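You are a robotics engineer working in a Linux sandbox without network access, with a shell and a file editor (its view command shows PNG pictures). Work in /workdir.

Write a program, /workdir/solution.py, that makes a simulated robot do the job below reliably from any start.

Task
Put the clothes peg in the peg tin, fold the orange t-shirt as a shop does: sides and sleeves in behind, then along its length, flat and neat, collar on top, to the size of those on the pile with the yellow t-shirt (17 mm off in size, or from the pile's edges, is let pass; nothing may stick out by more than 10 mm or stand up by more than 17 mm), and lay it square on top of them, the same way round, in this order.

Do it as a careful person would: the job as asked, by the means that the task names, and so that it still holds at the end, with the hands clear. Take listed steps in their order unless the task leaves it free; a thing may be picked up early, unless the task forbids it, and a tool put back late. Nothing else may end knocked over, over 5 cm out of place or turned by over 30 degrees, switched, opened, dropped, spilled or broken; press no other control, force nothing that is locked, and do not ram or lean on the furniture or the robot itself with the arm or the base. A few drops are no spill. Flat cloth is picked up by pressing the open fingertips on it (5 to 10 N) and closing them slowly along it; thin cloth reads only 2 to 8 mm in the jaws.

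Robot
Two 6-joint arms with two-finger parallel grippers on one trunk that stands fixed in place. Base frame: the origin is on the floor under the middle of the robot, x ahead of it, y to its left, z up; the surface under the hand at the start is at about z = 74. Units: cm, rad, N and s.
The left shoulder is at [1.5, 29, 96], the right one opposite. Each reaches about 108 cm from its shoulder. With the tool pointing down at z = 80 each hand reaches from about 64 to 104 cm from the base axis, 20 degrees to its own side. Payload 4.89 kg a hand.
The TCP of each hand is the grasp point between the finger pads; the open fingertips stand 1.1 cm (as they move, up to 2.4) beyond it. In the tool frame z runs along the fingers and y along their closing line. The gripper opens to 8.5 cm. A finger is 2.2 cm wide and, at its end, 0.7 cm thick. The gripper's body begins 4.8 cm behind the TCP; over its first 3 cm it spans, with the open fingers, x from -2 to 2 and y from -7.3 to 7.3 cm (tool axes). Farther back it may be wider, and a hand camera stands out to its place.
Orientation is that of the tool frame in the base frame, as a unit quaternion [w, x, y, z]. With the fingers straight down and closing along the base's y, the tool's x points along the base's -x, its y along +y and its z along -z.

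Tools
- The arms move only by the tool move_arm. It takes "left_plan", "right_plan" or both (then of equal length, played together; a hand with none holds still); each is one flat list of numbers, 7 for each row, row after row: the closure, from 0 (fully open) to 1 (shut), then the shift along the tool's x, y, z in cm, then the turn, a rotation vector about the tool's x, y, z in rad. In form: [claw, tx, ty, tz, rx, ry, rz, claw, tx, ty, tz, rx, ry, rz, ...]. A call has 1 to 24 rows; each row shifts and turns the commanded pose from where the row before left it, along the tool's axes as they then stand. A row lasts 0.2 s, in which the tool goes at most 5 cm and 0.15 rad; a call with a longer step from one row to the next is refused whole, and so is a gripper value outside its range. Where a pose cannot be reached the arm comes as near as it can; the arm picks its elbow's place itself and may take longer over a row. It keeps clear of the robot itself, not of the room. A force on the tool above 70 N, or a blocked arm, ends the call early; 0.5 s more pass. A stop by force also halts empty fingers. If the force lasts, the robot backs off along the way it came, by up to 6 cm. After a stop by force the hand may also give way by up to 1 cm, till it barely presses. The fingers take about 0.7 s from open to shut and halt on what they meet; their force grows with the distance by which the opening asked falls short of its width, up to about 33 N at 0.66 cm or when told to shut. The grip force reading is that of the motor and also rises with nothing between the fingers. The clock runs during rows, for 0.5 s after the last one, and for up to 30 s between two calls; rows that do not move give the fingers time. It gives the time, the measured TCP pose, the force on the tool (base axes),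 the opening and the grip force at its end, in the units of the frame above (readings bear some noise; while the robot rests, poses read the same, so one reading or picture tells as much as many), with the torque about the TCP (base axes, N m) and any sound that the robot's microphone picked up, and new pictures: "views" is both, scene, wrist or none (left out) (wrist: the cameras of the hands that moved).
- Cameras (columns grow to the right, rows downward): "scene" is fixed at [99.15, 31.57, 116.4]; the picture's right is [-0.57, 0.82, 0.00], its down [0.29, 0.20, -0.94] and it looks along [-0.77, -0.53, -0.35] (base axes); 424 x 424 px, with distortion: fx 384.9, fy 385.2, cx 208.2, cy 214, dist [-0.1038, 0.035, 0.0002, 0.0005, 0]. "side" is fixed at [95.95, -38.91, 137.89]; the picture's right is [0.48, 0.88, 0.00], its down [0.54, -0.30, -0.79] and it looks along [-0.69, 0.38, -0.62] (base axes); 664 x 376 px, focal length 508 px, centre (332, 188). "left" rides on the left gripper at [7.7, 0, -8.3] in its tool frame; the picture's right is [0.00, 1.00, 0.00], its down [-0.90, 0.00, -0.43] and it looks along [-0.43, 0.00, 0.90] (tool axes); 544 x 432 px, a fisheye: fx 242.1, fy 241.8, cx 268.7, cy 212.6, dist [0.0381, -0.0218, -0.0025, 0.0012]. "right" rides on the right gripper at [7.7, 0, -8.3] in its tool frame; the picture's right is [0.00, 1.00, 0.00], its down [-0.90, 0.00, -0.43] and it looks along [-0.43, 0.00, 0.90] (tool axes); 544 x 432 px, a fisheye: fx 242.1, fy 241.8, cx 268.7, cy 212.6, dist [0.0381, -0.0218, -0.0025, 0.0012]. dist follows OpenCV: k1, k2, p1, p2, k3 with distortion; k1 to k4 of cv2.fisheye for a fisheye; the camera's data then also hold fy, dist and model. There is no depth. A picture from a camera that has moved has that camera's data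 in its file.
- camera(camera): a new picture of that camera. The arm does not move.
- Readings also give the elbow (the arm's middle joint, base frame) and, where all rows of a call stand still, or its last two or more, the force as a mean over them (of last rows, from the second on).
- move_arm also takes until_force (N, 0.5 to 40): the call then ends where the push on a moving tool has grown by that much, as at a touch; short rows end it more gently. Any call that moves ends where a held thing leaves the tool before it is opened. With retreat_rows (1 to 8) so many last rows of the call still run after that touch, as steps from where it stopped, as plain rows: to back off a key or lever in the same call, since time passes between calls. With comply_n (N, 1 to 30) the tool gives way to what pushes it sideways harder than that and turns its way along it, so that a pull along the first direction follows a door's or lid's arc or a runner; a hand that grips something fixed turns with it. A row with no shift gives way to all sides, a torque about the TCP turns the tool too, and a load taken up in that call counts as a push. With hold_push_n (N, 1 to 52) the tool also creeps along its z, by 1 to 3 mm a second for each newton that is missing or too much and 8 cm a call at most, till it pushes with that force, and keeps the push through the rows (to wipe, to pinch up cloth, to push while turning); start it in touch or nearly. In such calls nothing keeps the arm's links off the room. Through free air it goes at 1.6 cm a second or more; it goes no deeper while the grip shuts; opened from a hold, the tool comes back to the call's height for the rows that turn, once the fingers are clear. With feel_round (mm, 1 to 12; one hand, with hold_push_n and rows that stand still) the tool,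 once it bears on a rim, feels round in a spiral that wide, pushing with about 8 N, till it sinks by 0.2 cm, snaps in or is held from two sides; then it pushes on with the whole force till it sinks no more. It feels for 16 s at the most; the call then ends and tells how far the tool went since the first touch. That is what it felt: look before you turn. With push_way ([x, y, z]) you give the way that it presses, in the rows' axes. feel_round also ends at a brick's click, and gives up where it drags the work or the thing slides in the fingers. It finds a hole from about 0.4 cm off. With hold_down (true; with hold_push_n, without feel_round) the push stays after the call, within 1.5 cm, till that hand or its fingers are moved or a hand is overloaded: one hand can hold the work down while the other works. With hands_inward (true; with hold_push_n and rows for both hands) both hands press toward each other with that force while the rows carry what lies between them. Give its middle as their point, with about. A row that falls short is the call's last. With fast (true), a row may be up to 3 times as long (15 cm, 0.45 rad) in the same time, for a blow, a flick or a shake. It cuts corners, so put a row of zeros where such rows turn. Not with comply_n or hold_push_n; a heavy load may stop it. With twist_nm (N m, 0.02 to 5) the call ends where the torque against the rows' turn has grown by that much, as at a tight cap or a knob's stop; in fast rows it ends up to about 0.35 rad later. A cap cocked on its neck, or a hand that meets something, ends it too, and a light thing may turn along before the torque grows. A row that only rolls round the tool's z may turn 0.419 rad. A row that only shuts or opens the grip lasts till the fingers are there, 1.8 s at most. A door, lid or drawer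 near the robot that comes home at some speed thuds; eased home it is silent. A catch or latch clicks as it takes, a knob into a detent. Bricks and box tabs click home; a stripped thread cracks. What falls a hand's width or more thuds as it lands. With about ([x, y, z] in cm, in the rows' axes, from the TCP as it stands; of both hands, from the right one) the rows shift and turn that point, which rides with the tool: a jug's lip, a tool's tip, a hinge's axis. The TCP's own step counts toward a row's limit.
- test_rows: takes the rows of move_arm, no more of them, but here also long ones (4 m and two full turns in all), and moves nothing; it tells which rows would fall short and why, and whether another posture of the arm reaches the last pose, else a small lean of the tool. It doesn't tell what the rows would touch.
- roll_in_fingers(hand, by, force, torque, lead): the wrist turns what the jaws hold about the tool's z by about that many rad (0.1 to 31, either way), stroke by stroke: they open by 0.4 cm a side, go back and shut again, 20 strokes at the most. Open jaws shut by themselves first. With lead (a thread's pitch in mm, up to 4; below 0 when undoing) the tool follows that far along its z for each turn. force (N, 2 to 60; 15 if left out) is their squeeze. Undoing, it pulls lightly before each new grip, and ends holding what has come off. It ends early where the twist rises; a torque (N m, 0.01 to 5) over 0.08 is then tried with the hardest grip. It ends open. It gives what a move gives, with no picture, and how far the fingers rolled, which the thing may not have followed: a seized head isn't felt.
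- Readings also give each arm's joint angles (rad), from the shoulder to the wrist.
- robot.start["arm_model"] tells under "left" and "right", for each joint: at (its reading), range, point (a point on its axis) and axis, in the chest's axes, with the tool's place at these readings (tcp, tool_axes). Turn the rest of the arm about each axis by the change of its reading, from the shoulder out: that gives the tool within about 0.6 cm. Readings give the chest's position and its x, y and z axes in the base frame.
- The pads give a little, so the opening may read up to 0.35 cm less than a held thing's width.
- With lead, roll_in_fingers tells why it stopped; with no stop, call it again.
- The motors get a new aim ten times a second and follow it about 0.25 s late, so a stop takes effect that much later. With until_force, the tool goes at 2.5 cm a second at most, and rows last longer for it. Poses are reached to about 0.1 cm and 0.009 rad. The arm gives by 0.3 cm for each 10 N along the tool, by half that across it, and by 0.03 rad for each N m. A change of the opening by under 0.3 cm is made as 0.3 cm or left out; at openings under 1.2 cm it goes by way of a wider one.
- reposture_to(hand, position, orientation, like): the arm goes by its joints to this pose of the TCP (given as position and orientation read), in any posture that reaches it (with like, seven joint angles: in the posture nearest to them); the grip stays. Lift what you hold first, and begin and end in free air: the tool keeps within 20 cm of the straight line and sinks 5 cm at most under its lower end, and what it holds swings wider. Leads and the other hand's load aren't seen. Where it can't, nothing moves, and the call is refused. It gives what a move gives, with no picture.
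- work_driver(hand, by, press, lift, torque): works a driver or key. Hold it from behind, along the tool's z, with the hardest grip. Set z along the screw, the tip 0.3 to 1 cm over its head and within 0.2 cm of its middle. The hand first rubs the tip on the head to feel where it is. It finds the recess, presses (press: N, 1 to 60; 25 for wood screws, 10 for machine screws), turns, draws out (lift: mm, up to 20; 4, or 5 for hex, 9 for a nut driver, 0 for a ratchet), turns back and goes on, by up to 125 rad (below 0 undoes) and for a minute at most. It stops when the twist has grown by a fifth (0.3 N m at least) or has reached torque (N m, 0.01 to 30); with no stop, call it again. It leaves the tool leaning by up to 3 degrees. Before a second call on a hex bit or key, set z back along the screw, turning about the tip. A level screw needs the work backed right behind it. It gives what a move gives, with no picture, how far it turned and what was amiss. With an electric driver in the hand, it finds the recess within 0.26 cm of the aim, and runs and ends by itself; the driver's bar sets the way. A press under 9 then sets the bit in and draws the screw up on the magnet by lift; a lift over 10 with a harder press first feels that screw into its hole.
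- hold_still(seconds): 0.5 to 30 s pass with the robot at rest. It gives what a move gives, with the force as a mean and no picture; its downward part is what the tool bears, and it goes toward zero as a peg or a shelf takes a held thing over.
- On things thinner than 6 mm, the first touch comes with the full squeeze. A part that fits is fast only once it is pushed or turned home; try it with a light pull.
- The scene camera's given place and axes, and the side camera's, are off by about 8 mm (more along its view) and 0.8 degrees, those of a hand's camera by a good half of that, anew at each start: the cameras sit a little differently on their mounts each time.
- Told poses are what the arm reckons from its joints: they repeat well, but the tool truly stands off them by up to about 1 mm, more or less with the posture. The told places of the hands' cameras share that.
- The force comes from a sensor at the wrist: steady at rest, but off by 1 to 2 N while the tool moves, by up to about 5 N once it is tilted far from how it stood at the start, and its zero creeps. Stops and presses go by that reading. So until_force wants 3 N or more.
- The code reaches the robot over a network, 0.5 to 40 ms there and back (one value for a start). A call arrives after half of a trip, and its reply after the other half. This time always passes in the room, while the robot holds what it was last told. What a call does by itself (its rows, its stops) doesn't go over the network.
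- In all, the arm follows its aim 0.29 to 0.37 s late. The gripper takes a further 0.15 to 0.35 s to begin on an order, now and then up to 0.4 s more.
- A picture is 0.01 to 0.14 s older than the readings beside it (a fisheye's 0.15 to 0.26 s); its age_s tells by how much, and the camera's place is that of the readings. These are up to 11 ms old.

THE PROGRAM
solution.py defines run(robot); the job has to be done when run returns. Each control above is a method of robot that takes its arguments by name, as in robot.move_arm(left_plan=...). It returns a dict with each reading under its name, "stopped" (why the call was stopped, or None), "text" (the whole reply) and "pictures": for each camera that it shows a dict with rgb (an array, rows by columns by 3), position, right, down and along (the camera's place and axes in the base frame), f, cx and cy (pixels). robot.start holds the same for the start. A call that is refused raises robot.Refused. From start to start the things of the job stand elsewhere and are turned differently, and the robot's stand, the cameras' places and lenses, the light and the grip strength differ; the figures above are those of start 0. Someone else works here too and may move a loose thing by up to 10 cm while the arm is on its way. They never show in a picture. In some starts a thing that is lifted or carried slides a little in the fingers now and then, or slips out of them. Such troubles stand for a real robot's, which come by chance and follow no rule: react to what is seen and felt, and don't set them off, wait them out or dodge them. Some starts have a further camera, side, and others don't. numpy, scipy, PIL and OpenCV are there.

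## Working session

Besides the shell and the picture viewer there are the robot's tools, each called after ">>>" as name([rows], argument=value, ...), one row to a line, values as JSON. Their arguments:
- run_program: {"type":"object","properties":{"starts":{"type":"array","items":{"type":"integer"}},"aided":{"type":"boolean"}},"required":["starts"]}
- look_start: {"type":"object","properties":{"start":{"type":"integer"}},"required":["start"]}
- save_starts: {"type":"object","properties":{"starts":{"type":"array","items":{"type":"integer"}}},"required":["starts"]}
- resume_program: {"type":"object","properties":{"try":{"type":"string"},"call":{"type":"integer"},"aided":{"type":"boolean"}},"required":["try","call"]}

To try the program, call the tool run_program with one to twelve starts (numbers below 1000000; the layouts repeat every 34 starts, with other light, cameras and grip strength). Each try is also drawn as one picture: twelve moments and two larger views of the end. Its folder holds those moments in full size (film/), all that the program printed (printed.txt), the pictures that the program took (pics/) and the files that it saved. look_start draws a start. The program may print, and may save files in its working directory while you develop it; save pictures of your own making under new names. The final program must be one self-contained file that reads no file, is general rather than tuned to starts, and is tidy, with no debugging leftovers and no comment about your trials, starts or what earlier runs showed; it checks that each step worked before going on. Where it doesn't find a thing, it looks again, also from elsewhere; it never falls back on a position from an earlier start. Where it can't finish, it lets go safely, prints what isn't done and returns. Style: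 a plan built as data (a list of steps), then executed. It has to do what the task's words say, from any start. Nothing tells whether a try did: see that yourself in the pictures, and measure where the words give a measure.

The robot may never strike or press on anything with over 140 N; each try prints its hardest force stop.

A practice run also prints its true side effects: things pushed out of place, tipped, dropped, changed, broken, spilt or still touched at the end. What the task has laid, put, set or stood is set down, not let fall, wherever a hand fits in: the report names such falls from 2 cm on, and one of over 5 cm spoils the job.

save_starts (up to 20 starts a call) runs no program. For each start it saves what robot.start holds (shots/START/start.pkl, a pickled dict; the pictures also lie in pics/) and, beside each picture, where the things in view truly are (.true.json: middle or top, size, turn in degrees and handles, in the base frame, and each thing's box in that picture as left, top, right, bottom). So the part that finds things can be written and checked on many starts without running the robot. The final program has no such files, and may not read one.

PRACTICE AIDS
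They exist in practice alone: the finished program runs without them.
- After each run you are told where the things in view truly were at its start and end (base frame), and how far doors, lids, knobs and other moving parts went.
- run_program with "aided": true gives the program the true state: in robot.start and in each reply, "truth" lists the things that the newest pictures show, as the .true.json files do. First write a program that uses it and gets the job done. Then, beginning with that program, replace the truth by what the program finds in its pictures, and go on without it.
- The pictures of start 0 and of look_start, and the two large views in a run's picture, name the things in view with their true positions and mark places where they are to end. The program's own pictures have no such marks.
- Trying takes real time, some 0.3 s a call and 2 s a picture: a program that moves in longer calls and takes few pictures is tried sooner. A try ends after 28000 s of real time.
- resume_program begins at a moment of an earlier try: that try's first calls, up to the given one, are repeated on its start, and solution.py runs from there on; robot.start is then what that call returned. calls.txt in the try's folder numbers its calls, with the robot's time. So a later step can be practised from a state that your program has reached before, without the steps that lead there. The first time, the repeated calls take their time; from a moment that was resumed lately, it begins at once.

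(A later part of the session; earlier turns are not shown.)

```bash
cd /workdir; cat dev/tail.py dev/x21.py dev/mk.sh; cat dev/big2.py dev/fin.py dev/endt.py; ls runs/052_start531 runs/052_start531/* | head -80; cat runs/052_start531/printed.txt
```

```text
# ================= dev harness
import os, pickle, time, sys, traceback
LOG=open('log.txt','a',buffering=1)
def log(*a): print(*a,file=LOG)
def variant(tag):
    os.makedirs('/tmp/var',exist_ok=True)
    for i in range(99):
        try: os.mkdir(f'/tmp/var/{tag}{i}'); return i
        except FileExistsError: pass
def r1(x,n=1): return np.round(np.asarray(x,float),n).tolist()
def fmt(x):
    if isinstance(x,Frame): return f'F({r1(x.origin)},{x.angle:.1f})'
    if isinstance(x,Pile): return f'P({fmt(x.frame)},{r1(x[1:])})'
    if isinstance(x,Shape): return f'S({r1(x.centre)},{x.grid.area(x.mask):.0f}{",UP" if x.face_up else ""})'
    if isinstance(x,Bite): return f'B({r1(x.anchor)},out{bearing(x.outward):.0f})'
    if isinstance(x,np.ndarray) and x.shape==(3,3): return f'yaw{yaw_of(x):.0f},lean{np.degrees(np.arccos(min(1,-x[2,2]))):.0f}'
    if isinstance(x,np.ndarray): return str(r1(x,2)) if x.size<13 else ''
    if isinstance(x,dict): return '{'+' '.join(f'{k[0]}:{fmt(v)}' for k,v in x.items())+'}'
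    if isinstance(x,(tuple,list)): return '('+' '.join(map(fmt,x))+')' if len(x)<5 else ''
    if isinstance(x,(float,np.floating)): return f'{x:.2f}'
    if isinstance(x,(str,int,bool,np.bool_,type(None))): return str(x)
    return ''
class Spy:
    def __init__(s,r): s.r=r; s.start=r.start; s.Refused=r.Refused; s.n=0; s.last=r.start; s.truth={}; s.note(r.start); s.k=0; s.stack=[]; s.bench=None
    def note(s,r):
        for t in r.get('truth') or []:
            if 'centre' in t: s.truth[t['name']]=t
        if 'left_position' in r: s.last=r
    def __getattr__(s,name):
        def f(**kw):
            r=getattr(s.r,name)(**kw); s.note(r)
            if name!='test_rows': s.n+=1
            for l in r['text'].split('\n'):
                if l.startswith('stopped'): l=l[:60]+str(r['left_force'])+str(r['right_force'])+str(r['left_position'])+str(r['right_position'])
                if l and not l.startswith(('clock','left_','right_','chest','left joints','right joints','pictures','stops so far')) and name!='camera': log('TXT',s.n,l[:200])
            if name=='camera':
                p=dict(r['pictures'][kw['camera']]); s.k+=1; tag='-'.join(x[:11] for x in s.stack[:2]); f=f"p{s.k:02d}_{tag}_{kw['camera'][0]}"
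                p['truth']=dict(s.truth); p['reading']={k:v for k,v in s.last.items() if k not in('pictures','text','truth','arm_model')}
                b=s.bench;p['mount']=b.mounts.get(kw['camera']);p['edge']=(b.edge.origin,b.edge.angle);p['shirt']=b.shirt;p['pile']=b.pile and pack(b.pile);p['axis']=b.axis and (b.axis.origin,b.axis.angle)
                p['rgb']=cv2.imencode('.png',p['rgb'])[1];pickle.dump(p,open(f+'.pkl','wb'));log('  '*len(s.stack),'pic',f)
            return r
        return f
    def show(s):
        r=s.last;t=s.truth.get('orange t-shirt')
        return ' '.join(f"{h[0]}:z{r[h+'_position'][2]-2.4:.1f} w{r[h+'_gripper_width']}" for h in HANDS)+(f" T{t['own_corners']} n{t['neck']} top{t['top_z']} o{t['lies_open']}".replace(', ',',') if t else '')
SPY=None
def traced(f,quiet=False):
    def g(*a,**k):
        if not quiet: log('  '*len(SPY.stack)+f'[{SPY.n}] {SPY.last["clock"]}s',f.__name__,*[x for x in map(fmt,a) if x]);SPY.stack.append(f.__name__)
        try: r=f(*a,**k)
        except Trouble as e: log('  '*len(SPY.stack),'TROUBLE in',f.__name__,e);raise
        finally:
            if not quiet: SPY.stack.pop()
        if quiet: log('  '*len(SPY.stack),f.__name__,'->',fmt(r))
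        elif f.__name__ in('pinch','let_go'): log('  '*len(SPY.stack),'   ',SPY.show())
        elif f.__name__=='tauten': log('  '*len(SPY.stack),'    half',round(a[0].half,2))
        return r
    g.__name__=f.__name__;g.__doc__=f.__doc__;return g
def trace(robot):
    global SPY
    SPY=Spy(robot);G=globals()
    if G.get('_traced'): return SPY
    G['_traced']=1
    for n in LOUD:
        if n in G: G[n]=traced(G[n])
    for n in QUIET:
        if n in G: G[n]=traced(G[n],True)
    Span.tauten=traced(Span.tauten);Bench.room_for=traced(Bench.room_for,True);Bench.see_shirt=traced(Bench.see_shirt,True)
    init=Bench.__init__
    def init2(s,r): init(s,r);SPY.bench=s
    Bench.__init__=init2
    return SPY
LOUD='survey put_peg_in_tin take_peg spread_shirt stretch_out lay_by_hem swap_hem fold_side fold_sleeve fold_over fold_length lay_on_pile pat_flat pinch let_go set_down relief slide_pile drag_pile push_pile draw_pile_near put_pile_back'.split()
QUIET='calibrated_mounts find_edge find_tin find_peg find_pile find_flat_shirt peg_is_in_tin loose_end straightened easiest_axes half_widths folded_in has_pile_size on_pile_within pile_is_home shortfall'.split()
def pack(v):
    if isinstance(v,Frame): return ('F',v.origin,v.angle)
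    if isinstance(v,Pile): return ('P',pack(v.frame),*v[1:])
    if isinstance(v,Grid): return ('G',v.origin+70)
    return ('V',v)
def unpack(v):
    return Frame(*v[1:]) if v[0]=='F' else Pile(unpack(v[1]),*v[2:]) if v[0]=='P' else Grid(v[1],70,2) if v[0]=='G' else v[1]
def snapshot(b,i):
    pickle.dump({k:pack(v) for k,v in vars(b).items() if k not in('arms','last_look')},open(f'state{SPY.n:03d}_{i}.st','wb'))
def restore(b,f):
    for k,v in pickle.load(open(f,'rb')).items(): setattr(b,k,unpack(v))
RUN=run;PLAN0=list(PLAN)
def again(f):
    if f is None: return None
    return partial(globals()[f.func.__name__],**f.keywords) if isinstance(f,partial) else globals()[f.__name__]
def play(robot,state=None,stop=None,end=True,most=None):
    """the real executor, traced; state = 'run/stateNNN_i' resumes at step i"""
    spy=trace(robot);first=int(state.split('_')[-1]) if state else 0;skip=set(range(first));log(time.time())
    def wrapped(i,st):
        def act(b):
            if i==0 and state: restore(b,f'/workdir/runs/{state}.st')
            if i in skip: return
            log(f'== {i} {st.aim}');snapshot(b,i);again(st.action)(b)
        def chk(b):
            if i in skip: skip.discard(i);return True
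            return again(st.check)(b) if st.check else True
        return st._replace(action=act,check=chk,remedies=st.remedies if most is None else [r for r in st.remedies if r!=SPREAD])
    PLAN[:]=[wrapped(i,st) for i,st in enumerate(PLAN0)][:stop]
    CLEARING_UP[:]=[st._replace(action=again(st.action),check=again(st.check)) for st in CLEARING_UP]
    RUN(spy);b=spy.bench;snapshot(b,99)
    if end and stop is None and b.pile and norm(b.shirt-b.pile.frame.origin)<8: endlook(b)
    return b
def measure(b,view):
    F=b.pile.frame;s=find_shirt(b.colours(view,Grid(F.origin,22,8),79.4),F.origin);loc=F.local(s.outline)
    H=half_widths(s,F,[-8,-4,0,4,7]);back=[F.local(s.edge(F.world((0,a)),-F.ahead))[0] for a in(6,0,-6)];front=[loc[w*loc[:,1]>0,0].max() for w in(1,-1)]
    m=f"x {loc[:,0].min():.1f}..{loc[:,0].max():.1f} y {loc[:,1].min():.1f}..{loc[:,1].max():.1f} size {np.ptp(loc[:,0]):.1f}x{np.ptp(loc[:,1]):.1f}"
    print(m);log('MEASURE',m,'| L',r1(H[:,0]),'R',r1(H[:,1]),'back',r1(back),'front',r1(front))
def sidelook(b,c,h,ang,d=26,z=81.5):
    ax=leaned(pointing_down(ang),45,heading(ang));tip=at(c-d*heading(ang),z)-ax@CAMERA
    b.arms.travel({h:(*(tip+12*UP,ax),8.5),OTHER[h]:b.parked(OTHER[h],c)});b.arms.move({h:[(tip,)]},rest=1);b.view(h);b.arms.move({h:[(tip+12*UP,)]})
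def endlook(b,side=False):
    SPY.stack=['end'];c=b.pile.frame;h=b.nearer_hand(c.origin);measure(b,b.last_look[1] if b.last_look[0] is b.arms.reading else b.look(h,c.origin,40,0));q=np.percentile(relief(b)[1],[50,95,99.5]);print('relief',r1(q));log('RELIEF',r1(q))
    if side: sidelook(b,c.origin,'right',90+c.angle)
def resumed(robot,state):
    b=Bench(trace(robot));restore(b,f'/workdir/runs/{state}.st');log(time.time());return b
def guarded(f):
    def run(robot):
        try: f(robot)
        except Exception as e: log(traceback.format_exc());print('FAILED',repr(e))
        log(time.time())
    return run
def stereo(b,c):
    h=b.nearer_hand(c);SPY.stack=['stereo']
    for o in (-6,6): b.look(h,c+(0,o),27+4*(norm(c-b.pile.frame.origin)<5),0)
    SPY.stack=[]
def cam(b,names=('scene',)):
    for n in names:
        try: b.arms.robot.camera(camera=n)
        except b.arms.robot.Refused: pass
@guarded
def run(robot):
    PLAN0[2]=PLAN0[2]._replace(remedies=[])
    play(robot,most=1)
cd /workdir; cat src/*.py dev/tail.py "$@" > solution.py; python3 -m py_compile solution.py
# big2.py RUN... : flat, sides, left sleeve, strip, packet, laid, final + height map
exec(open('/workdir/dev/big.py').read().split("if __name__")[0])
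def hm(a,b):
    ps=[P(a),P(b)];vs=[View(p,p['mount']) for p in ps];F=Frame(*ps[0]['pile'][1][1:]);G=Grid((0,0),17.5,10);G.places=F.world(G.places)
    H=height_map(vs,G,np.arange(77.5,84,.1));m=G.depth(ndimage.binary_fill_holes(Colours(vs[0],Frame(*ps[0]['edge']),G,80).cloth()))>.8
    im=cv2.applyColorMap(np.uint8(np.clip((H-78.2)/4.5,0,1)*255*m),cv2.COLORMAP_TURBO)[::-1,::-1,:][:,35:-35].copy();return label(im,str(np.percentile(H[m],[50,90,97]).round(1)))
out=[]
for run in sys.argv[1:]:
    fs=pics(run);sp=[f for f in fs if f.endswith('shir_r.pkl')];chk=[f for f in fs if f[:-6].endswith('_') and f>sp[-1]]
    row=[big(f) for f in ([sp[-1]]+chk[:6]+chk[6:][-1:])];r=[f for f in fs if 'relief' in f]
    if r: row=row[:6]+row[-1:]+[hm(*r[-2:])]
    out+=row[:8]+[row[0]*0]*(8-len(row))
mont(out,8)
# fin.py BATCH... : strip before the length fold and final packet
exec(open('/workdir/dev/big.py').read().split("if __name__")[0])
out=[]
for d in sum((sorted(glob.glob(f'/workdir/runs/{a}*')) for a in sys.argv[1:]),[]):
    run=d.split('/')[-1];fs=pics(run);r=[f for f in fs if 'relief' in f]
    if not r: continue
    p=P(r[-1]);q=P(r[-2]);F=Frame(*p['pile'][1][1:]);G=Grid((0,0),14.5,13);xy=G.places.copy();G.places=F.world(xy)
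    ims=[View(a,a['mount']).plan(G,79.3)[0] for a in(p,q)];s=[F.local(View(a,a['mount']).position[:2])[1] for a in(p,q)]
    im=np.where(((xy[...,1]>0)==(s[0]>s[1]))[...,None],ims[0],ims[1]);G.places=xy;draw(im,G,np.array([(1,1),(1,-1),(-1,-1),(-1,1)])*(11.45,9.45),(0,0,255))
    out.append(label(up(im[:,25:-25]),run))
mont(out,min(6,len(out)))
exec(open('/workdir/dev/mounts.py').read());import re
for d in sum((sorted(glob.glob(f'/workdir/runs/{a}_*')) for a in sys.argv[1:]),[]):
    run=d.split('/')[-1];s=open(d+'/log.txt').read();m=re.search(r'MEASURE (.*?)\|',s);v=re.search(r'variant (.*)',s)
    if not m: continue
    T=L(pics(run)[-1])['truth'];o=T['orange t-shirt'];y=T.get('folded yellow t-shirt');F=Frame(y['centre'][:2],y['yaw']+90)
    c=F.local(np.array(o['corners'])[:,:2]);pl=L(pics(run)[-1])['pile'];E=Frame(*pl[1][1:])
    print(run[9:],v and v[1],m[1],'| top',o['top_z'],'c',*[f'({a:.1f},{b:.1f})' for a,b in c],'neck',F.local(o['neck'][:2]).round(1),o['neck'][2],'hem',*[f'({a:.1f},{b:.1f})' for a,b in F.local(np.array(o['own_corners'])[:2,:2])],'est',F.local(E.origin).round(1),round(wrap(E.angle-F.angle)))
runs/052_start531/calls.txt
runs/052_start531/film.png
runs/052_start531/log.txt
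runs/052_start531/p01_survey_l.pkl
runs/052_start531/p02_survey_r.pkl
runs/052_start531/p03_survey_l.pkl
runs/052_start531/p04_survey_l.pkl
runs/052_start531/p05_survey_l.pkl
runs/052_start531/p06_survey_r.pkl
runs/052_start531/p07_survey_r.pkl
runs/052_start531/p08_survey_r.pkl
runs/052_start531/p09_put_peg_in__l.pkl
runs/052_start531/p10_put_peg_in_-take_peg_l.pkl
runs/052_start531/p11_put_peg_in_-take_peg_l.pkl
runs/052_start531/p12_put_peg_in__l.pkl
runs/052_start531/p13__l.pkl
runs/052_start531/p14_spread_shir_r.pkl
runs/052_start531/p15_spread_shir_r.pkl
runs/052_start531/p16_spread_shir-stretch_out_l.pkl
runs/052_start531/p17_spread_shir_r.pkl
runs/052_start531/p18_spread_shir_r.pkl
runs/052_start531/p19_spread_shir_r.pkl
runs/052_start531/p20_spread_shir_r.pkl
runs/052_start531/p21__r.pkl
runs/052_start531/p22_fold_side_r.pkl
runs/052_start531/p23_fold_side_r.pkl
runs/052_start531/p24_fold_side_r.pkl
runs/052_start531/p25_fold_side_r.pkl
runs/052_start531/p26__r.pkl
runs/052_start531/p27_fold_sleeve_r.pkl
runs/052_start531/p28__r.pkl
runs/052_start531/p29_fold_sleeve_r.pkl
runs/052_start531/p30__r.pkl
runs/052_start531/p31__r.pkl
runs/052_start531/printed.txt
runs/052_start531/solution.py
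runs/052_start531/state000_0.st
runs/052_start531/state014_1.st
runs/052_start531/state032_2.st
runs/052_start531/state098_3.st
runs/052_start531/state108_4.st
runs/052_start531/state126_4.st
runs/052_start531/state147_4.st
runs/052_start531/state183_4.st
runs/052_start531/state197_5.st
runs/052_start531/state209_6.st
runs/052_start531/state222_7.st
runs/052_start531/state238_99.st

runs/052_start531:
calls.txt
film
film.png
log.txt
p01_survey_l.pkl
p02_survey_r.pkl
p03_survey_l.pkl
p04_survey_l.pkl
p05_survey_l.pkl
p06_survey_r.pkl
p07_survey_r.pkl
p08_survey_r.pkl
p09_put_peg_in__l.pkl
p10_put_peg_in_-take_peg_l.pkl
p11_put_peg_in_-take_peg_l.pkl
p12_put_peg_in__l.pkl
p13__l.pkl
p14_spread_shir_r.pkl
p15_spread_shir_r.pkl
p16_spread_shir-stretch_out_l.pkl
p17_spread_shir_r.pkl
p18_spread_shir_r.pkl
p19_spread_shir_r.pkl
p20_spread_shir_r.pkl
p21__r.pkl
p22_fold_side_r.pkl
p23_fold_side_r.pkl
p24_fold_side_r.pkl
p25_fold_side_r.pkl
p26__r.pkl
Could not fold the left side in: the fingers did not get the cloth.
Could not fold the left side in: the fingers did not get the cloth.
Could not fold the left side in: the fingers did not get the cloth.
Could not fold the shirt along its length: the result is not as it should be.
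Not done: fold the shirt along its length; bring the pile within reach; lay the shirt on the pile; have the shirt lie flat and square.
```

```bash
cd /workdir; grep -n "" runs/052_start531/log.txt | sed -n '60,200p' | cut -c1-260; cat dev/big.py dev/pushq.py
```

```text
60:    [64] 132.5s pinch {l:B([35.8, -25.5],out-180) r:B([35.8, -54.4],out-180)} 3.20
61:       easiest_axes -> {l:yaw-90,lean0 r:yaw-90,lean4}
62:         l:z74.2 w0.26 r:z74.3 w0.29 T[[35.5,-24.4,74.1],[35.5,-55.5,74.9],[61.0,-58.1,75.3],[62.8,-22.2,74.9]] n[51.3,-40.3,74.6] top79.0 o0.65
63:    [71] 149.3s tauten 17.00
64:         half 15.55
65:    [77] 159.5s let_go {l:[2.94, 0.57] r:[2.94, 0.57]}
66:         l:z81.8 w2.62 r:z81.7 w2.59 T[[76.2,-18.8,75.1],[83.5,-49.1,75.0],[53.7,-64.5,74.1],[43.4,-28.6,76.4]] n[39.1,-44.4,74.2] top77.4 o0.93
67:   pic p18_spread_shir_r
68:   see_shirt -> S([60.4, -39.4],1375)
69:   find_flat_shirt -> None
70:  [81] 165.9s lay_by_hem S([60.4, -39.4],1375) F([80.9, -34.2],12.6)
71:     room_for -> F([39.0, -41.8],11.0)
72:    [81] 165.9s pinch {l:B([75.4, -20.8],out13) r:B([81.9, -48.9],out13)} 3.20
73:       easiest_axes -> {l:yaw-77,lean12 r:yaw-77,lean0}
74:         l:z74.4 w0.26 r:z74.2 w0.29 T[[75.4,-19.0,74.9],[82.1,-49.1,75.2],[53.8,-64.5,74.1],[43.5,-28.6,76.4]] n[39.2,-44.4,74.2] top77.4 o0.92
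75:    [87] 184.0s tauten 17.00
76:         half 14.99
77:    [92] 193.0s let_go {l:[2.94, 0.57] r:[2.94, 0.57]}
78:         l:z81.9 w2.59 r:z81.5 w2.56 T[[76.2,-19.2,74.9],[83.0,-48.8,74.5],[52.0,-55.9,74.1],[41.6,-24.6,76.0]] n[38.0,-42.8,74.3] top77.0 o0.91
79:   pic p19_spread_shir_r
80:   pic p20_spread_shir_r
81:   see_shirt -> S([59.0, -37.8],1362)
82:   find_flat_shirt -> F([38.4, -42.5],12.0)
83:== 3 fold the right side in
84:[98] 203.1s fold_side
85:   see_shirt -> S([59.0, -37.8],1363)
86:  [98] 203.1s fold_over [80.77, -47.84] [0.21, -0.98] -7.10 -0.30 1.10
87:    [99] 205.2s pinch {r:B([80.8, -47.8],out-78)} 2.80
88:       easiest_axes -> {r:yaw12,lean0}
89:         l:z103.7 w2.59 r:z74.3 w0.19 T[[76.8,-19.6,74.9],[82.7,-48.3,74.8],[52.3,-56.0,74.1],[42.1,-24.7,76.0]] n[38.3,-42.9,74.4] top77.0 o0.9
90:  [104] 216.3s let_go {r:[-0.31, 1.47]}
91:       l:z103.7 w2.59 r:z81.9 w2.59 T[[76.7,-19.5,74.9],[79.5,-32.9,76.5],[54.9,-52.6,74.1],[42.2,-24.7,76.0]] n[38.6,-43.0,74.8] top76.9 o0.75
92: pic p21__r
93: see_shirt -> S([57.7, -35.7],1109)
94: half_widths -> [[7.2], [6.7]]
95: folded_in -> True
96:== 4 fold the left side in
97:[108] 221.7s fold_side
98:   see_shirt -> S([57.8, -35.7],1128)
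99:  [108] 221.7s fold_over [74.81, -21.3] [-0.21, 0.98] 7.10 -0.30 1.10
100:    [109] 223.0s pinch {r:B([74.8, -21.3],out102)} 2.80
101:       easiest_axes -> {r:yaw12,lean0}
102:TXT 112 stopped in row 4 (right hand): the force on the tool changed[0.1, -0.2, -0.2][0.1, 0.6, 0.0][47.91, 15.91, 106.14][74.28, -20.13, 79.45]
103:      [115] 232.0s let_go {r:(0 0)}
104:           l:z103.7 w2.59 r:z83.9 w2.59 T[[76.7,-19.5,74.9],[79.5,-32.9,76.5],[54.9,-52.6,74.1],[42.2,-24.7,76.0]] n[38.6,-43.0,74.8] top76.9 o0.75
105:TXT 120 stopped in row 3 (right hand): the force on the tool changed[0.0, 0.0, -0.6][-0.6, -0.1, 2.3][47.89, 15.92, 106.14][74.51, -19.78, 80.07]
106:      [124] 243.4s let_go {r:[-0.31, 1.47]}
107:           l:z103.7 w2.59 r:z84.2 w2.59 T[[76.7,-19.5,74.9],[79.5,-32.9,76.5],[54.9,-52.6,74.1],[42.2,-24.7,76.0]] n[38.6,-43.0,74.8] top76.9 o0.75
108:       TROUBLE in pinch the fingers did not get the cloth
109:     TROUBLE in fold_over the fingers did not get the cloth
110:   TROUBLE in fold_side the fingers did not get the cloth
111:== 4 fold the left side in
112:[126] 246.1s fold_side
113:   pic p22_fold_side_r
114:   pic p23_fold_side_r
115:   see_shirt -> S([57.8, -35.7],1123)
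116:  [130] 251.6s fold_over [74.83, -21.4] [-0.21, 0.98] 7.10 -0.30 1.10
117:    [131] 252.8s pinch {r:B([74.8, -21.4],out102)} 2.80
118:       easiest_axes -> {r:yaw12,lean0}
119:TXT 134 stopped in row 3 (right hand): the force on the tool changed[0.2, -0.1, -0.2][0.0, 0.6, 2.2][47.9, 15.91, 106.14][74.54, -20.06, 80.13]
120:      [136] 260.1s let_go {r:(0 0)}
121:           l:z103.7 w2.59 r:z84.5 w2.59 T[[76.7,-19.5,74.9],[79.5,-32.9,76.5],[54.9,-52.6,74.1],[42.2,-24.7,76.0]] n[38.6,-43.0,74.8] top76.9 o0.75
122:TXT 141 stopped in row 3 (right hand): the force on the tool changed[-0.1, -0.1, -0.2][-0.3, -0.8, 3.6][47.89, 15.91, 106.14][74.52, -19.96, 79.99]
123:      [145] 271.7s let_go {r:[-0.31, 1.47]}
124:           l:z103.7 w2.59 r:z84.2 w2.59 T[[76.7,-19.5,74.9],[79.5,-32.9,76.5],[54.9,-52.6,74.1],[42.2,-24.7,76.0]] n[38.6,-43.0,74.8] top76.9 o0.75
125:       TROUBLE in pinch the fingers did not get the cloth
126:     TROUBLE in fold_over the fingers did not get the cloth
127:   TROUBLE in fold_side the fingers did not get the cloth
128:== 4 fold the left side in
129:[147] 274.6s fold_side
130:   pic p24_fold_side_r
131:   see_shirt -> S([58.0, -35.7],1131)
132:  [149] 277.1s fold_over [74.91, -21.28] [-0.21, 0.98] 7.10 -0.30 1.10
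133:    [150] 278.3s pinch {r:B([74.9, -21.3],out102)} 2.80
134:       easiest_axes -> {r:yaw12,lean0}
135:TXT 153 stopped in row 3 (right hand): the force on the tool changed[-0.1, -0.1, -0.3][-1.4, 0.5, 3.0][47.9, 15.91, 106.15][74.62, -19.85, 80.16]
136:      [165] 296.8s let_go {r:(0 0)}
137:           l:z103.7 w2.59 r:z82.8 w2.59 T[[77.1,-20.1,75.0],[79.5,-32.9,76.5],[54.9,-52.6,74.1],[42.2,-24.7,76.0]] n[38.6,-43.0,74.8] top76.9 o0.75
138:TXT 170 stopped in row 5 (right hand): the force on the tool changed[0.0, -0.2, -0.3][-0.4, -0.4, 0.5][47.91, 15.91, 106.14][74.63, -19.86, 78.75]
139:      [175] 309.9s let_go {r:[-0.31, 1.47]}
140:           l:z103.7 w2.59 r:z82.9 w2.59 T[[77.1,-20.3,75.1],[79.5,-32.9,76.5],[54.9,-52.6,74.1],[42.2,-24.7,76.0]] n[38.6,-43.0,74.8] top76.9 o0.75
141:       TROUBLE in pinch the fingers did not get the cloth
142:     TROUBLE in fold_over the fingers did not get the cloth
143:   TROUBLE in fold_side the fingers did not get the cloth
144:[177] 312.7s set_down
145:  [177] 312.7s let_go {l:(0 0)} 4.20
146:       l:z110.8 w4.19 r:z82.9 w2.59 T[[77.1,-20.3,75.1],[79.5,-32.9,76.5],[54.9,-52.6,74.1],[42.2,-24.7,76.0]] n[38.6,-43.0,74.8] top76.9 o0.75
147:  [180] 316.4s let_go {r:(0 0)} 4.20
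148:       l:z103.8 w4.19 r:z89.9 w4.19 T[[77.1,-20.3,75.1],[79.5,-32.9,76.5],[54.9,-52.6,74.1],[42.2,-24.7,76.0]] n[38.6,-43.0,74.8] top76.9 o0.75
149:== 4 fold the left side in
150:[183] 323.3s fold_side
151:   pic p25_fold_side_r
152:   see_shirt -> S([58.0, -35.5],1128)
153:  [185] 326.2s fold_over [75.1, -21.24] [-0.21, 0.98] 7.10 -0.30 1.10
154:    [186] 327.4s pinch {r:B([75.1, -21.2],out102)} 2.80
155:       easiest_axes -> {r:yaw12,lean0}
156:TXT 189 stopped in row 8 (right hand): the force on the tool changed[-0.1, 0.1, -0.3][0.3, 0.3, 0.7][47.93, 15.91, 106.19][74.78, -19.87, 77.56]
157:         l:z103.8 w4.19 r:z74.9 w0.16 T[[77.0,-20.5,75.0],[79.5,-32.9,76.5],[54.9,-52.6,74.1],[42.2,-24.7,76.0]] n[38.6,-43.0,74.8] top76.9 o0.75
158:  [193] 339.9s let_go {r:[0.31, -1.47]}
159:       l:z103.8 w4.19 r:z82.2 w2.62 T[[80.0,-32.2,75.4],[79.9,-34.8,75.5],[54.9,-52.6,74.1],[45.8,-24.9,76.1]] n[39.2,-42.3,75.1] top77.0 o0.64
160: pic p26__r
161: see_shirt -> S([57.6, -37.3],940)
162: half_widths -> [[8.7], [8.7]]
163: folded_in -> True
164:== 5 fold the left sleeve in
165:[197] 345.1s fold_sleeve
166:   see_shirt -> S([57.6, -37.3],955)
167:  [197] 345.1s fold_over [49.39, -23.81] [0.17, 0.99] 8.10 1.40 1.20
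168:    [198] 346.4s pinch {r:B([49.4, -23.8],out80)} 2.80
169:       easiest_axes -> {r:yaw-10,lean0}
170:TXT 201 stopped in row 8 (right hand): the force on the tool changed[0.2, -0.1, -0.4][0.0, 0.3, 2.9][47.92, 15.92, 106.19][49.62, -22.36, 76.79]
171:         l:z103.8 w4.19 r:z74.4 w0.16 T[[80.0,-32.2,75.4],[79.9,-34.8,75.5],[54.9,-52.6,74.1],[47.0,-24.8,76.4]] n[39.2,-42.2,75.1] top77.0 o0.63
172:   pic p27_fold_sleeve_r
173:  [205] 359.2s let_go {r:[0.31, -1.47]}
174:       l:z103.8 w4.19 r:z82.1 w2.56 T[[79.9,-32.4,75.5],[79.9,-34.8,75.5],[54.9,-52.6,74.1],[49.2,-37.9,74.5]] n[39.1,-42.4,74.6] top78.0 o0.56
175: pic p28__r
176: see_shirt -> S([58.6, -39.1],807)
177: half_widths -> 
178: folded_in -> True
179:== 6 fold the right sleeve in
180:[209] 364.7s fold_sleeve
181:   see_shirt -> S([58.7, -39.2],821)
182:  [209] 364.7s fold_over [56.72, -50.75] [0.37, -0.93] -7.45 1.40 1.90
183:    [210] 366.0s pinch {r:B([56.7, -50.7],out-69)} 2.80
184:       easiest_axes -> {r:yaw21,lean0}
185:TXT 213 stopped in row 8 (right hand): the force on the tool changed[-0.3, 0.0, 0.1][0.4, 0.2, 2.6][47.92, 15.92, 106.19][57.2, -52.06, 76.75]
186:         l:z103.8 w4.19 r:z74.4 w0.58 T[[79.9,-32.4,75.5],[79.9,-34.8,75.5],[54.4,-52.1,74.7],[49.2,-37.9,74.5]] n[39.1,-42.4,74.6] top78.0 o0.54
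187:   pic p29_fold_sleeve_r
188:  [218] 378.3s let_go {r:[-0.31, 1.47]}
189:       l:z103.8 w4.19 r:z82.8 w2.56 T[[79.9,-32.4,75.5],[79.3,-33.9,76.2],[50.3,-41.8,76.3],[49.2,-37.9,74.5]] n[38.9,-42.3,74.2] top78.7 o0.47
190: pic p30__r
191: see_shirt -> S([59.2, -36.3],734)
192: half_widths -> 
193: folded_in -> True
194:== 7 fold the shirt along its length
195:[222] 383.5s fold_length
196:   see_shirt -> S([59.2, -36.3],730)
197:   straightened -> F([37.6, -38.8],7.5)
198:   half_widths -> [[8.6, 8.1]]
199:  [222] 383.5s pinch {l:B([77.3, -27.4],out7) r:B([79.3, -39.6],out7)} 3.20 0.30
200:     easiest_axes -> {l:yaw-75,lean28 r:yaw97,lean0}
# big.py COLS RUN:idx,idx ... : axis-aligned plan views with a 2 cm scale and guide lines
exec(open('/workdir/dev/mounts.py').read())
def big(f,k=7):
    p=P(f);v=View(p,p['mount']);T=p['truth'];o=T.get('orange t-shirt');on=p.get("pile") and norm(p["shirt"]-p["pile"][1][1])<8
    G=Grid((0,0),25,k);xy=G.places.copy()
    if on: F=Frame(*p["pile"][1][1:]);z=79.4;G.places=F.world(xy*0.7)
    else: F=Frame(*(p['axis'] or next(a for a in (L(g)['axis'] for g in pics(f.split('/')[-2])) if a))).moved(20);z=74.9;G.places=F.world(xy)
    im=v.plan(G,z)[0].copy()
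    if on: draw(im,G,np.array([(1,1),(1,-1),(-1,-1),(-1,1)])*(11.45,9.45)/0.7,(0,0,255))
    else:
        for y in(-9,0,9): draw(im,G,[(-24,y),(24,y)],(0,0,255),False)
        draw(im,G,[(-20,-12),(-20,12)],(0,0,255),False)
    w=int(5*k);return label(up(im[:,w:-w]),f.split('/')[-2].split('start')[1]+' '+f.split('/')[-1][1:-4][:24])
if __name__=='__main__':
    out=[]
    for a in sys.argv[2:]:
        run,ix=a.split(':');fs=pics(run)
        out+=[big(fs[int(i)-1] if int(i)>0 else fs[int(i)]) for i in ix.split(',')]
    mont(out,int(sys.argv[1]))
exec(open('/workdir/dev/mounts.py').read());import re
for run in sys.argv[1:]:
    last=None
    for f in pics(run):
        T=L(f)['truth'];o=T['orange t-shirt'];y=T.get('folded yellow t-shirt');b=T.get('folded blue t-shirt')
        if not y or not b: continue
        F=Frame(y['centre'][:2],y['yaw']+90);c=F.local(np.array(o['corners'])[:,:2])
        s=f"{y['centre']} {y['yaw']} blue {F.local(b['centre'][:2]).round(1)} {b['yaw']-y['yaw']}"+(f" orange {F.local(o['centre'][:2]).round(1)} "+' '.join(f'({a:.1f},{b:.1f})' for a,b in c)+f" top {o['top_z']}" if norm(F.local(o['centre'][:2]))<8 else '')
        if s!=last: print(f.split('/')[-1][:-4],s)
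        last=s
```

View /workdir/runs/052_start531/film.png

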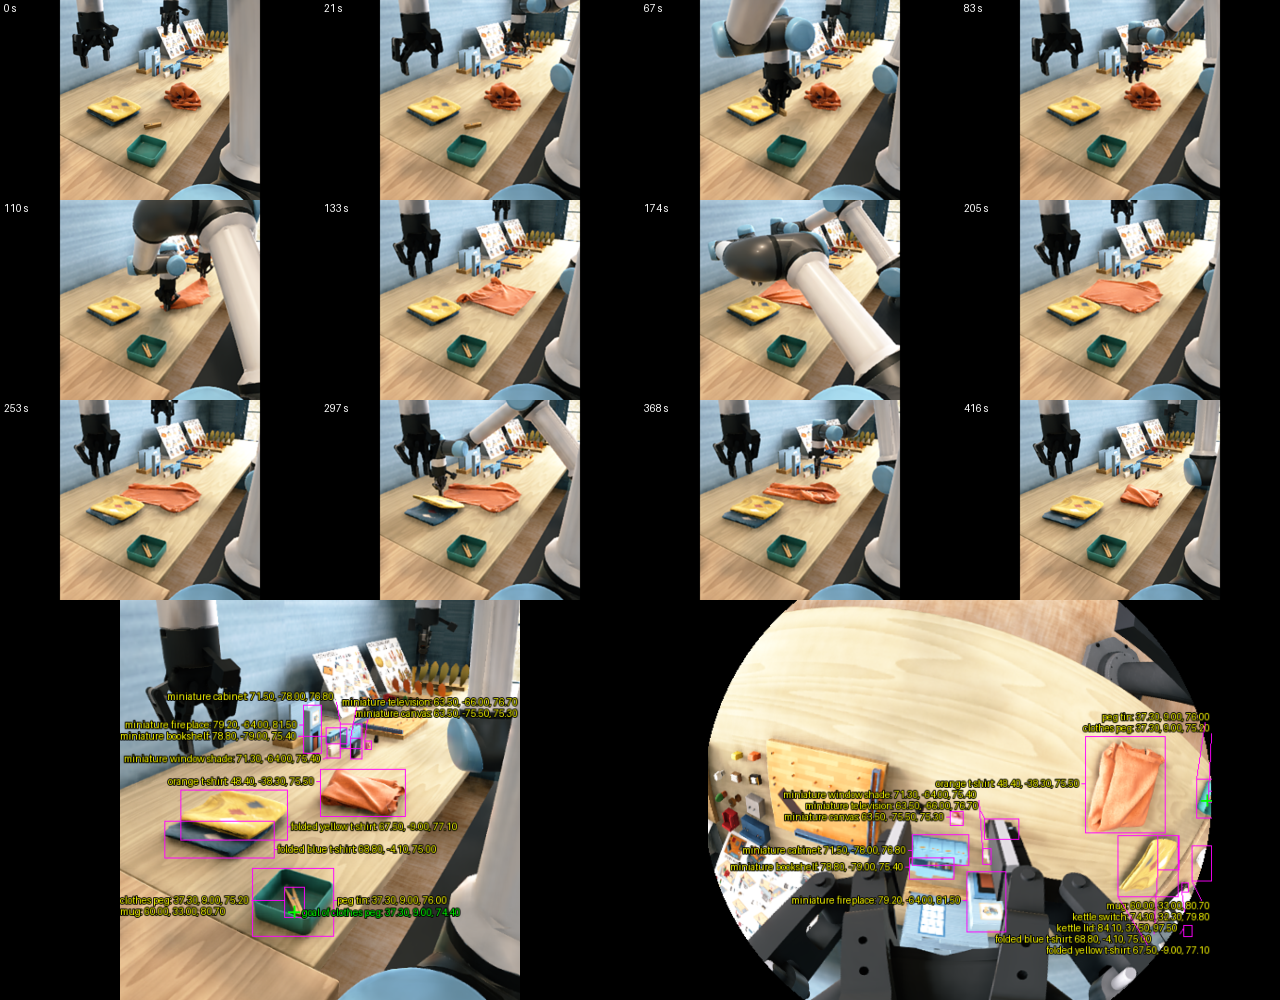

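```bash
cd /workdir; cat dev/place5.py; cat /tmp/lays.txt | head -c 1500; echo; python3 dev/pushq.py 052_start531 052_start529 052_start539 2>&1 | cut -c1-170; grep -h "find_pile\|find_edge" runs/052_start531/log.txt | head -3
```

```text
exec(open('/workdir/dev/mounts.py').read());import re,inspect
exec(open('/workdir/dev/tail.py').read().split('def pack')[1].join(['def pack','']).split('RUN=run')[0])
class Stop(Exception): pass
def B(run):
    b=Bench.__new__(Bench);restore(b,sorted(glob.glob(f'/workdir/runs/{run}/state*_2.st'))[0]);return b
def calls(f):
    s=inspect.getsource(f) if 0 else open('/workdir/src/f_steps.py').read().split(f'def {f}(')[1].split('\ndef ')[0]
    pre=''.join(m+'\n' for m in re.findall(r'    ((?:tasks|holds) = .*)',s))
    return [(pre,c) for c in re.findall(r'(bench\.room_for\(.*?[\)\]]\))\n',s,re.S)]
out=[]
for run in sys.argv[1:]:
    bench=b=B(run);g=Grid(b.edge.world((25,-10)),50,3);im=np.zeros((g.size,g.size,3),np.float32);n=0
    for f in pics(run)[2:8]:
        p=P(f);v=View(p,b.mounts[f[-5]=='l' and 'left' or 'right']);a,ok=v.plan(g,74);w=(ok/(1+(norm(g.places-v.position[:2])/20)**4))[...,None];im+=a*w;n=n+w
    im=im/(n+1e-9);im[b.area.sample(b.free,g.places)<.5]*=(.6,.6,1);im=np.uint8(im);txt=[];t0=time.time()
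    for (pre,c),col,o in zip(calls('stretch_out')+calls('lay_by_hem'),((0,160,0),(0,0,255),(255,0,0)),([(-4, 13), (10, 14), (25, 12), (45, 4)],[(0, 17), (16, 17), (22, 24), (28, 23), (39, 19)],None)):
        exec(pre)
        try: F=eval(c)
        except Trouble: txt.append('X');continue
        draw(im,g,F.world(SHIRT_OUTLINE if o is None else mirrored(o)),col);txt.append(f'{F.origin.round()}{F.angle:.0f}')
    e=[]
    for a,s in((41,5.5),(18,6.5)):
        try: ax=easiest_axes(twin_bites({h:F.world((a,s*SIDE[h])) for h in HANDS},F));e.append([(round(wrap(yaw_of(ax[h])-F.angle+90*SIDE[h])),round(np.degrees(np.arccos(min(1,-ax[h][2,2]))))) for h in HANDS])
        except Trouble as t: e.append('X')
    print(int(run[9:])%34,*txt,e,round(time.time()-t0,1))
    out.append(label(up(im),f'{int(run[9:])%34} E{b.edge.origin[0]:.1f}'))
mont(out,min(6,len(out)))
046_start340 046_start342 039_start241 046_start345 046_start346 046_start347 040_start280 041_start315 041_start317 046_start352 049_start455 040_start286 049_start457 041_start322 049_start459 049_start460 041_start325 049_start462 049_start463 049_start464 049_start465 049_start466 049_start467 039_start264 049_start469 046_start368 046_start369 040_start302 049_start473 040_start304 039_start271

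p01_survey_l [68.1, -7.5, 77.1] -98.0 blue [ 1.  -0.2] -2.0
p18_spread_shir_r [68.1, -7.4, 77.1] -97.0 blue [ 1.  -0.3] -3.0
p22_fold_side_r [67.3, -9.0, 77.1] -90.0 blue [2.2 1.2] -8.0
p24_fold_side_r [66.9, -9.6, 77.1] -85.0 blue [2.8 1.6] -12.0
p25_fold_side_r [67.3, -8.9, 77.1] -84.0 blue [2.2 4.4] -3.0
p26__r [67.5, -9.0, 77.1] -85.0 blue [1.7 4.8] -1.0
p01_survey_l [81.4, -2.8, 77.1] -101.0 blue [ 0.9 -0. ] -3.0
p17_spread_shir_r [81.7, -2.1, 77.1] -96.0 blue [ 0.9 -0.6] -6.0
p28__r [81.7, -2.1, 77.1] -96.0 blue [ 0.9 -0.6] -6.0 orange [-0.6  1.9] (-11.1,-6.7) (11.4,-7.2) (9.6,10.4) (-8.5,10.1) top 82.2
p31_pat_flat-relief_r [81.7, -2.1, 77.1] -96.0 blue [ 0.9 -0.6] -6.0 orange [-0.3  2.1] (-10.7,-6.8) (11.7,-6.9) (10.3,10.0) (-9.0,9.2) top 81.8
p01_survey_l [81.7, -2.1, 77.1] -61.0 blue [0.8 0.1] -2.0
p19__r [81.5, -1.8, 77.1] -59.0 blue [ 0.8 -0.2] -4.0
p28__r [81.5, -1.8, 77.1] -59.0 blue [ 0.8 -0.2] -4.0 orange [-0.6  0.2] (-9.8,8.4) (-10.0,-9.1) (10.9,-9.0) (10.1,9.6) top 81.8
p31_pat_flat-relief_r [81.5, -1.8, 77.1] -59.0 blue [ 0.8 -0.2] -4.0 orange [-0.5  0.3] (-9.5,8.5) (-10.0,-9.1) (11.1,-8.7) (10.1,9.9) top 81.6
   find_edge -> F([27.8, -34.0],1.0)
   find_pile -> P(F([67.6, -6.9],-7.9),[21.3, 17.4, 77.9])
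```

```bash
cd /workdir; python3 dev/place5.py 052_start531 052_start529 052_start539 052_start526 052_start527 052_start542; grep -n "room_for\|^ *\[.*lay_by_hem\|^ *\[.*stretch_out\|pic p1" runs/052_start529/log.txt | cut -c1-200
```

```text
21 [ 45. -22.]-89 [ 26. -38.]-4 [ 39. -42.]11 [[(8, 32), (0, 0)], [(0, 0), (0, 0)]] 3.8
19 [ 60. -20.]-80 [ 41. -33.]-5 [ 51. -46.]25 [[(8, 36), (0, 0)], [(0, 12), (0, 0)]] 2.7
29 [ 59. -18.]-90 [ 40. -40.]5 [ 48. -48.]25 [[(8, 32), (0, 0)], [(0, 12), (0, 0)]] 3.2
16 [ 66. -15.]-90 [ 47. -37.]10 [ 53. -46.]30 [[(0, 32), (0, 0)], [(0, 12), (0, 0)]] 3.0
17 [ 54. -15.]-90 [ 37. -37.]10 [ 44. -39.]20 [[(0, 20), (0, 0)], [(0, 0), (0, 0)]] 3.6
32 [76.  1.]-90 [ 57. -21.]10 [ 66. -40.]45 [[(0, 28), (16, 28)], [(0, 8), (0, 0)]] 2.6
23:     pic p10_put_peg_in_-take_peg_l
25:     pic p11_put_peg_in_-take_peg_l
27:   pic p12_put_peg_in__l
31: pic p13__l
36:   pic p14_spread_shir_r
39:  [34] 74.5s stretch_out S([71.6, -26.3],311) 60
40:     room_for -> F([59.6, -19.9],-80.0)
45:     pic p15_spread_shir-stretch_out_l
49:     room_for -> F([40.6, -32.9],-5.0)
54:   pic p16_spread_shir_r
57:  [62] 127.0s lay_by_hem S([61.0, -35.3],990) F([45.6, -36.3],-175.4)
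58:     room_for -> F([50.6, -45.9],25.0)
66:   pic p17_spread_shir_r
78: pic p18__r
91: pic p19__r
```

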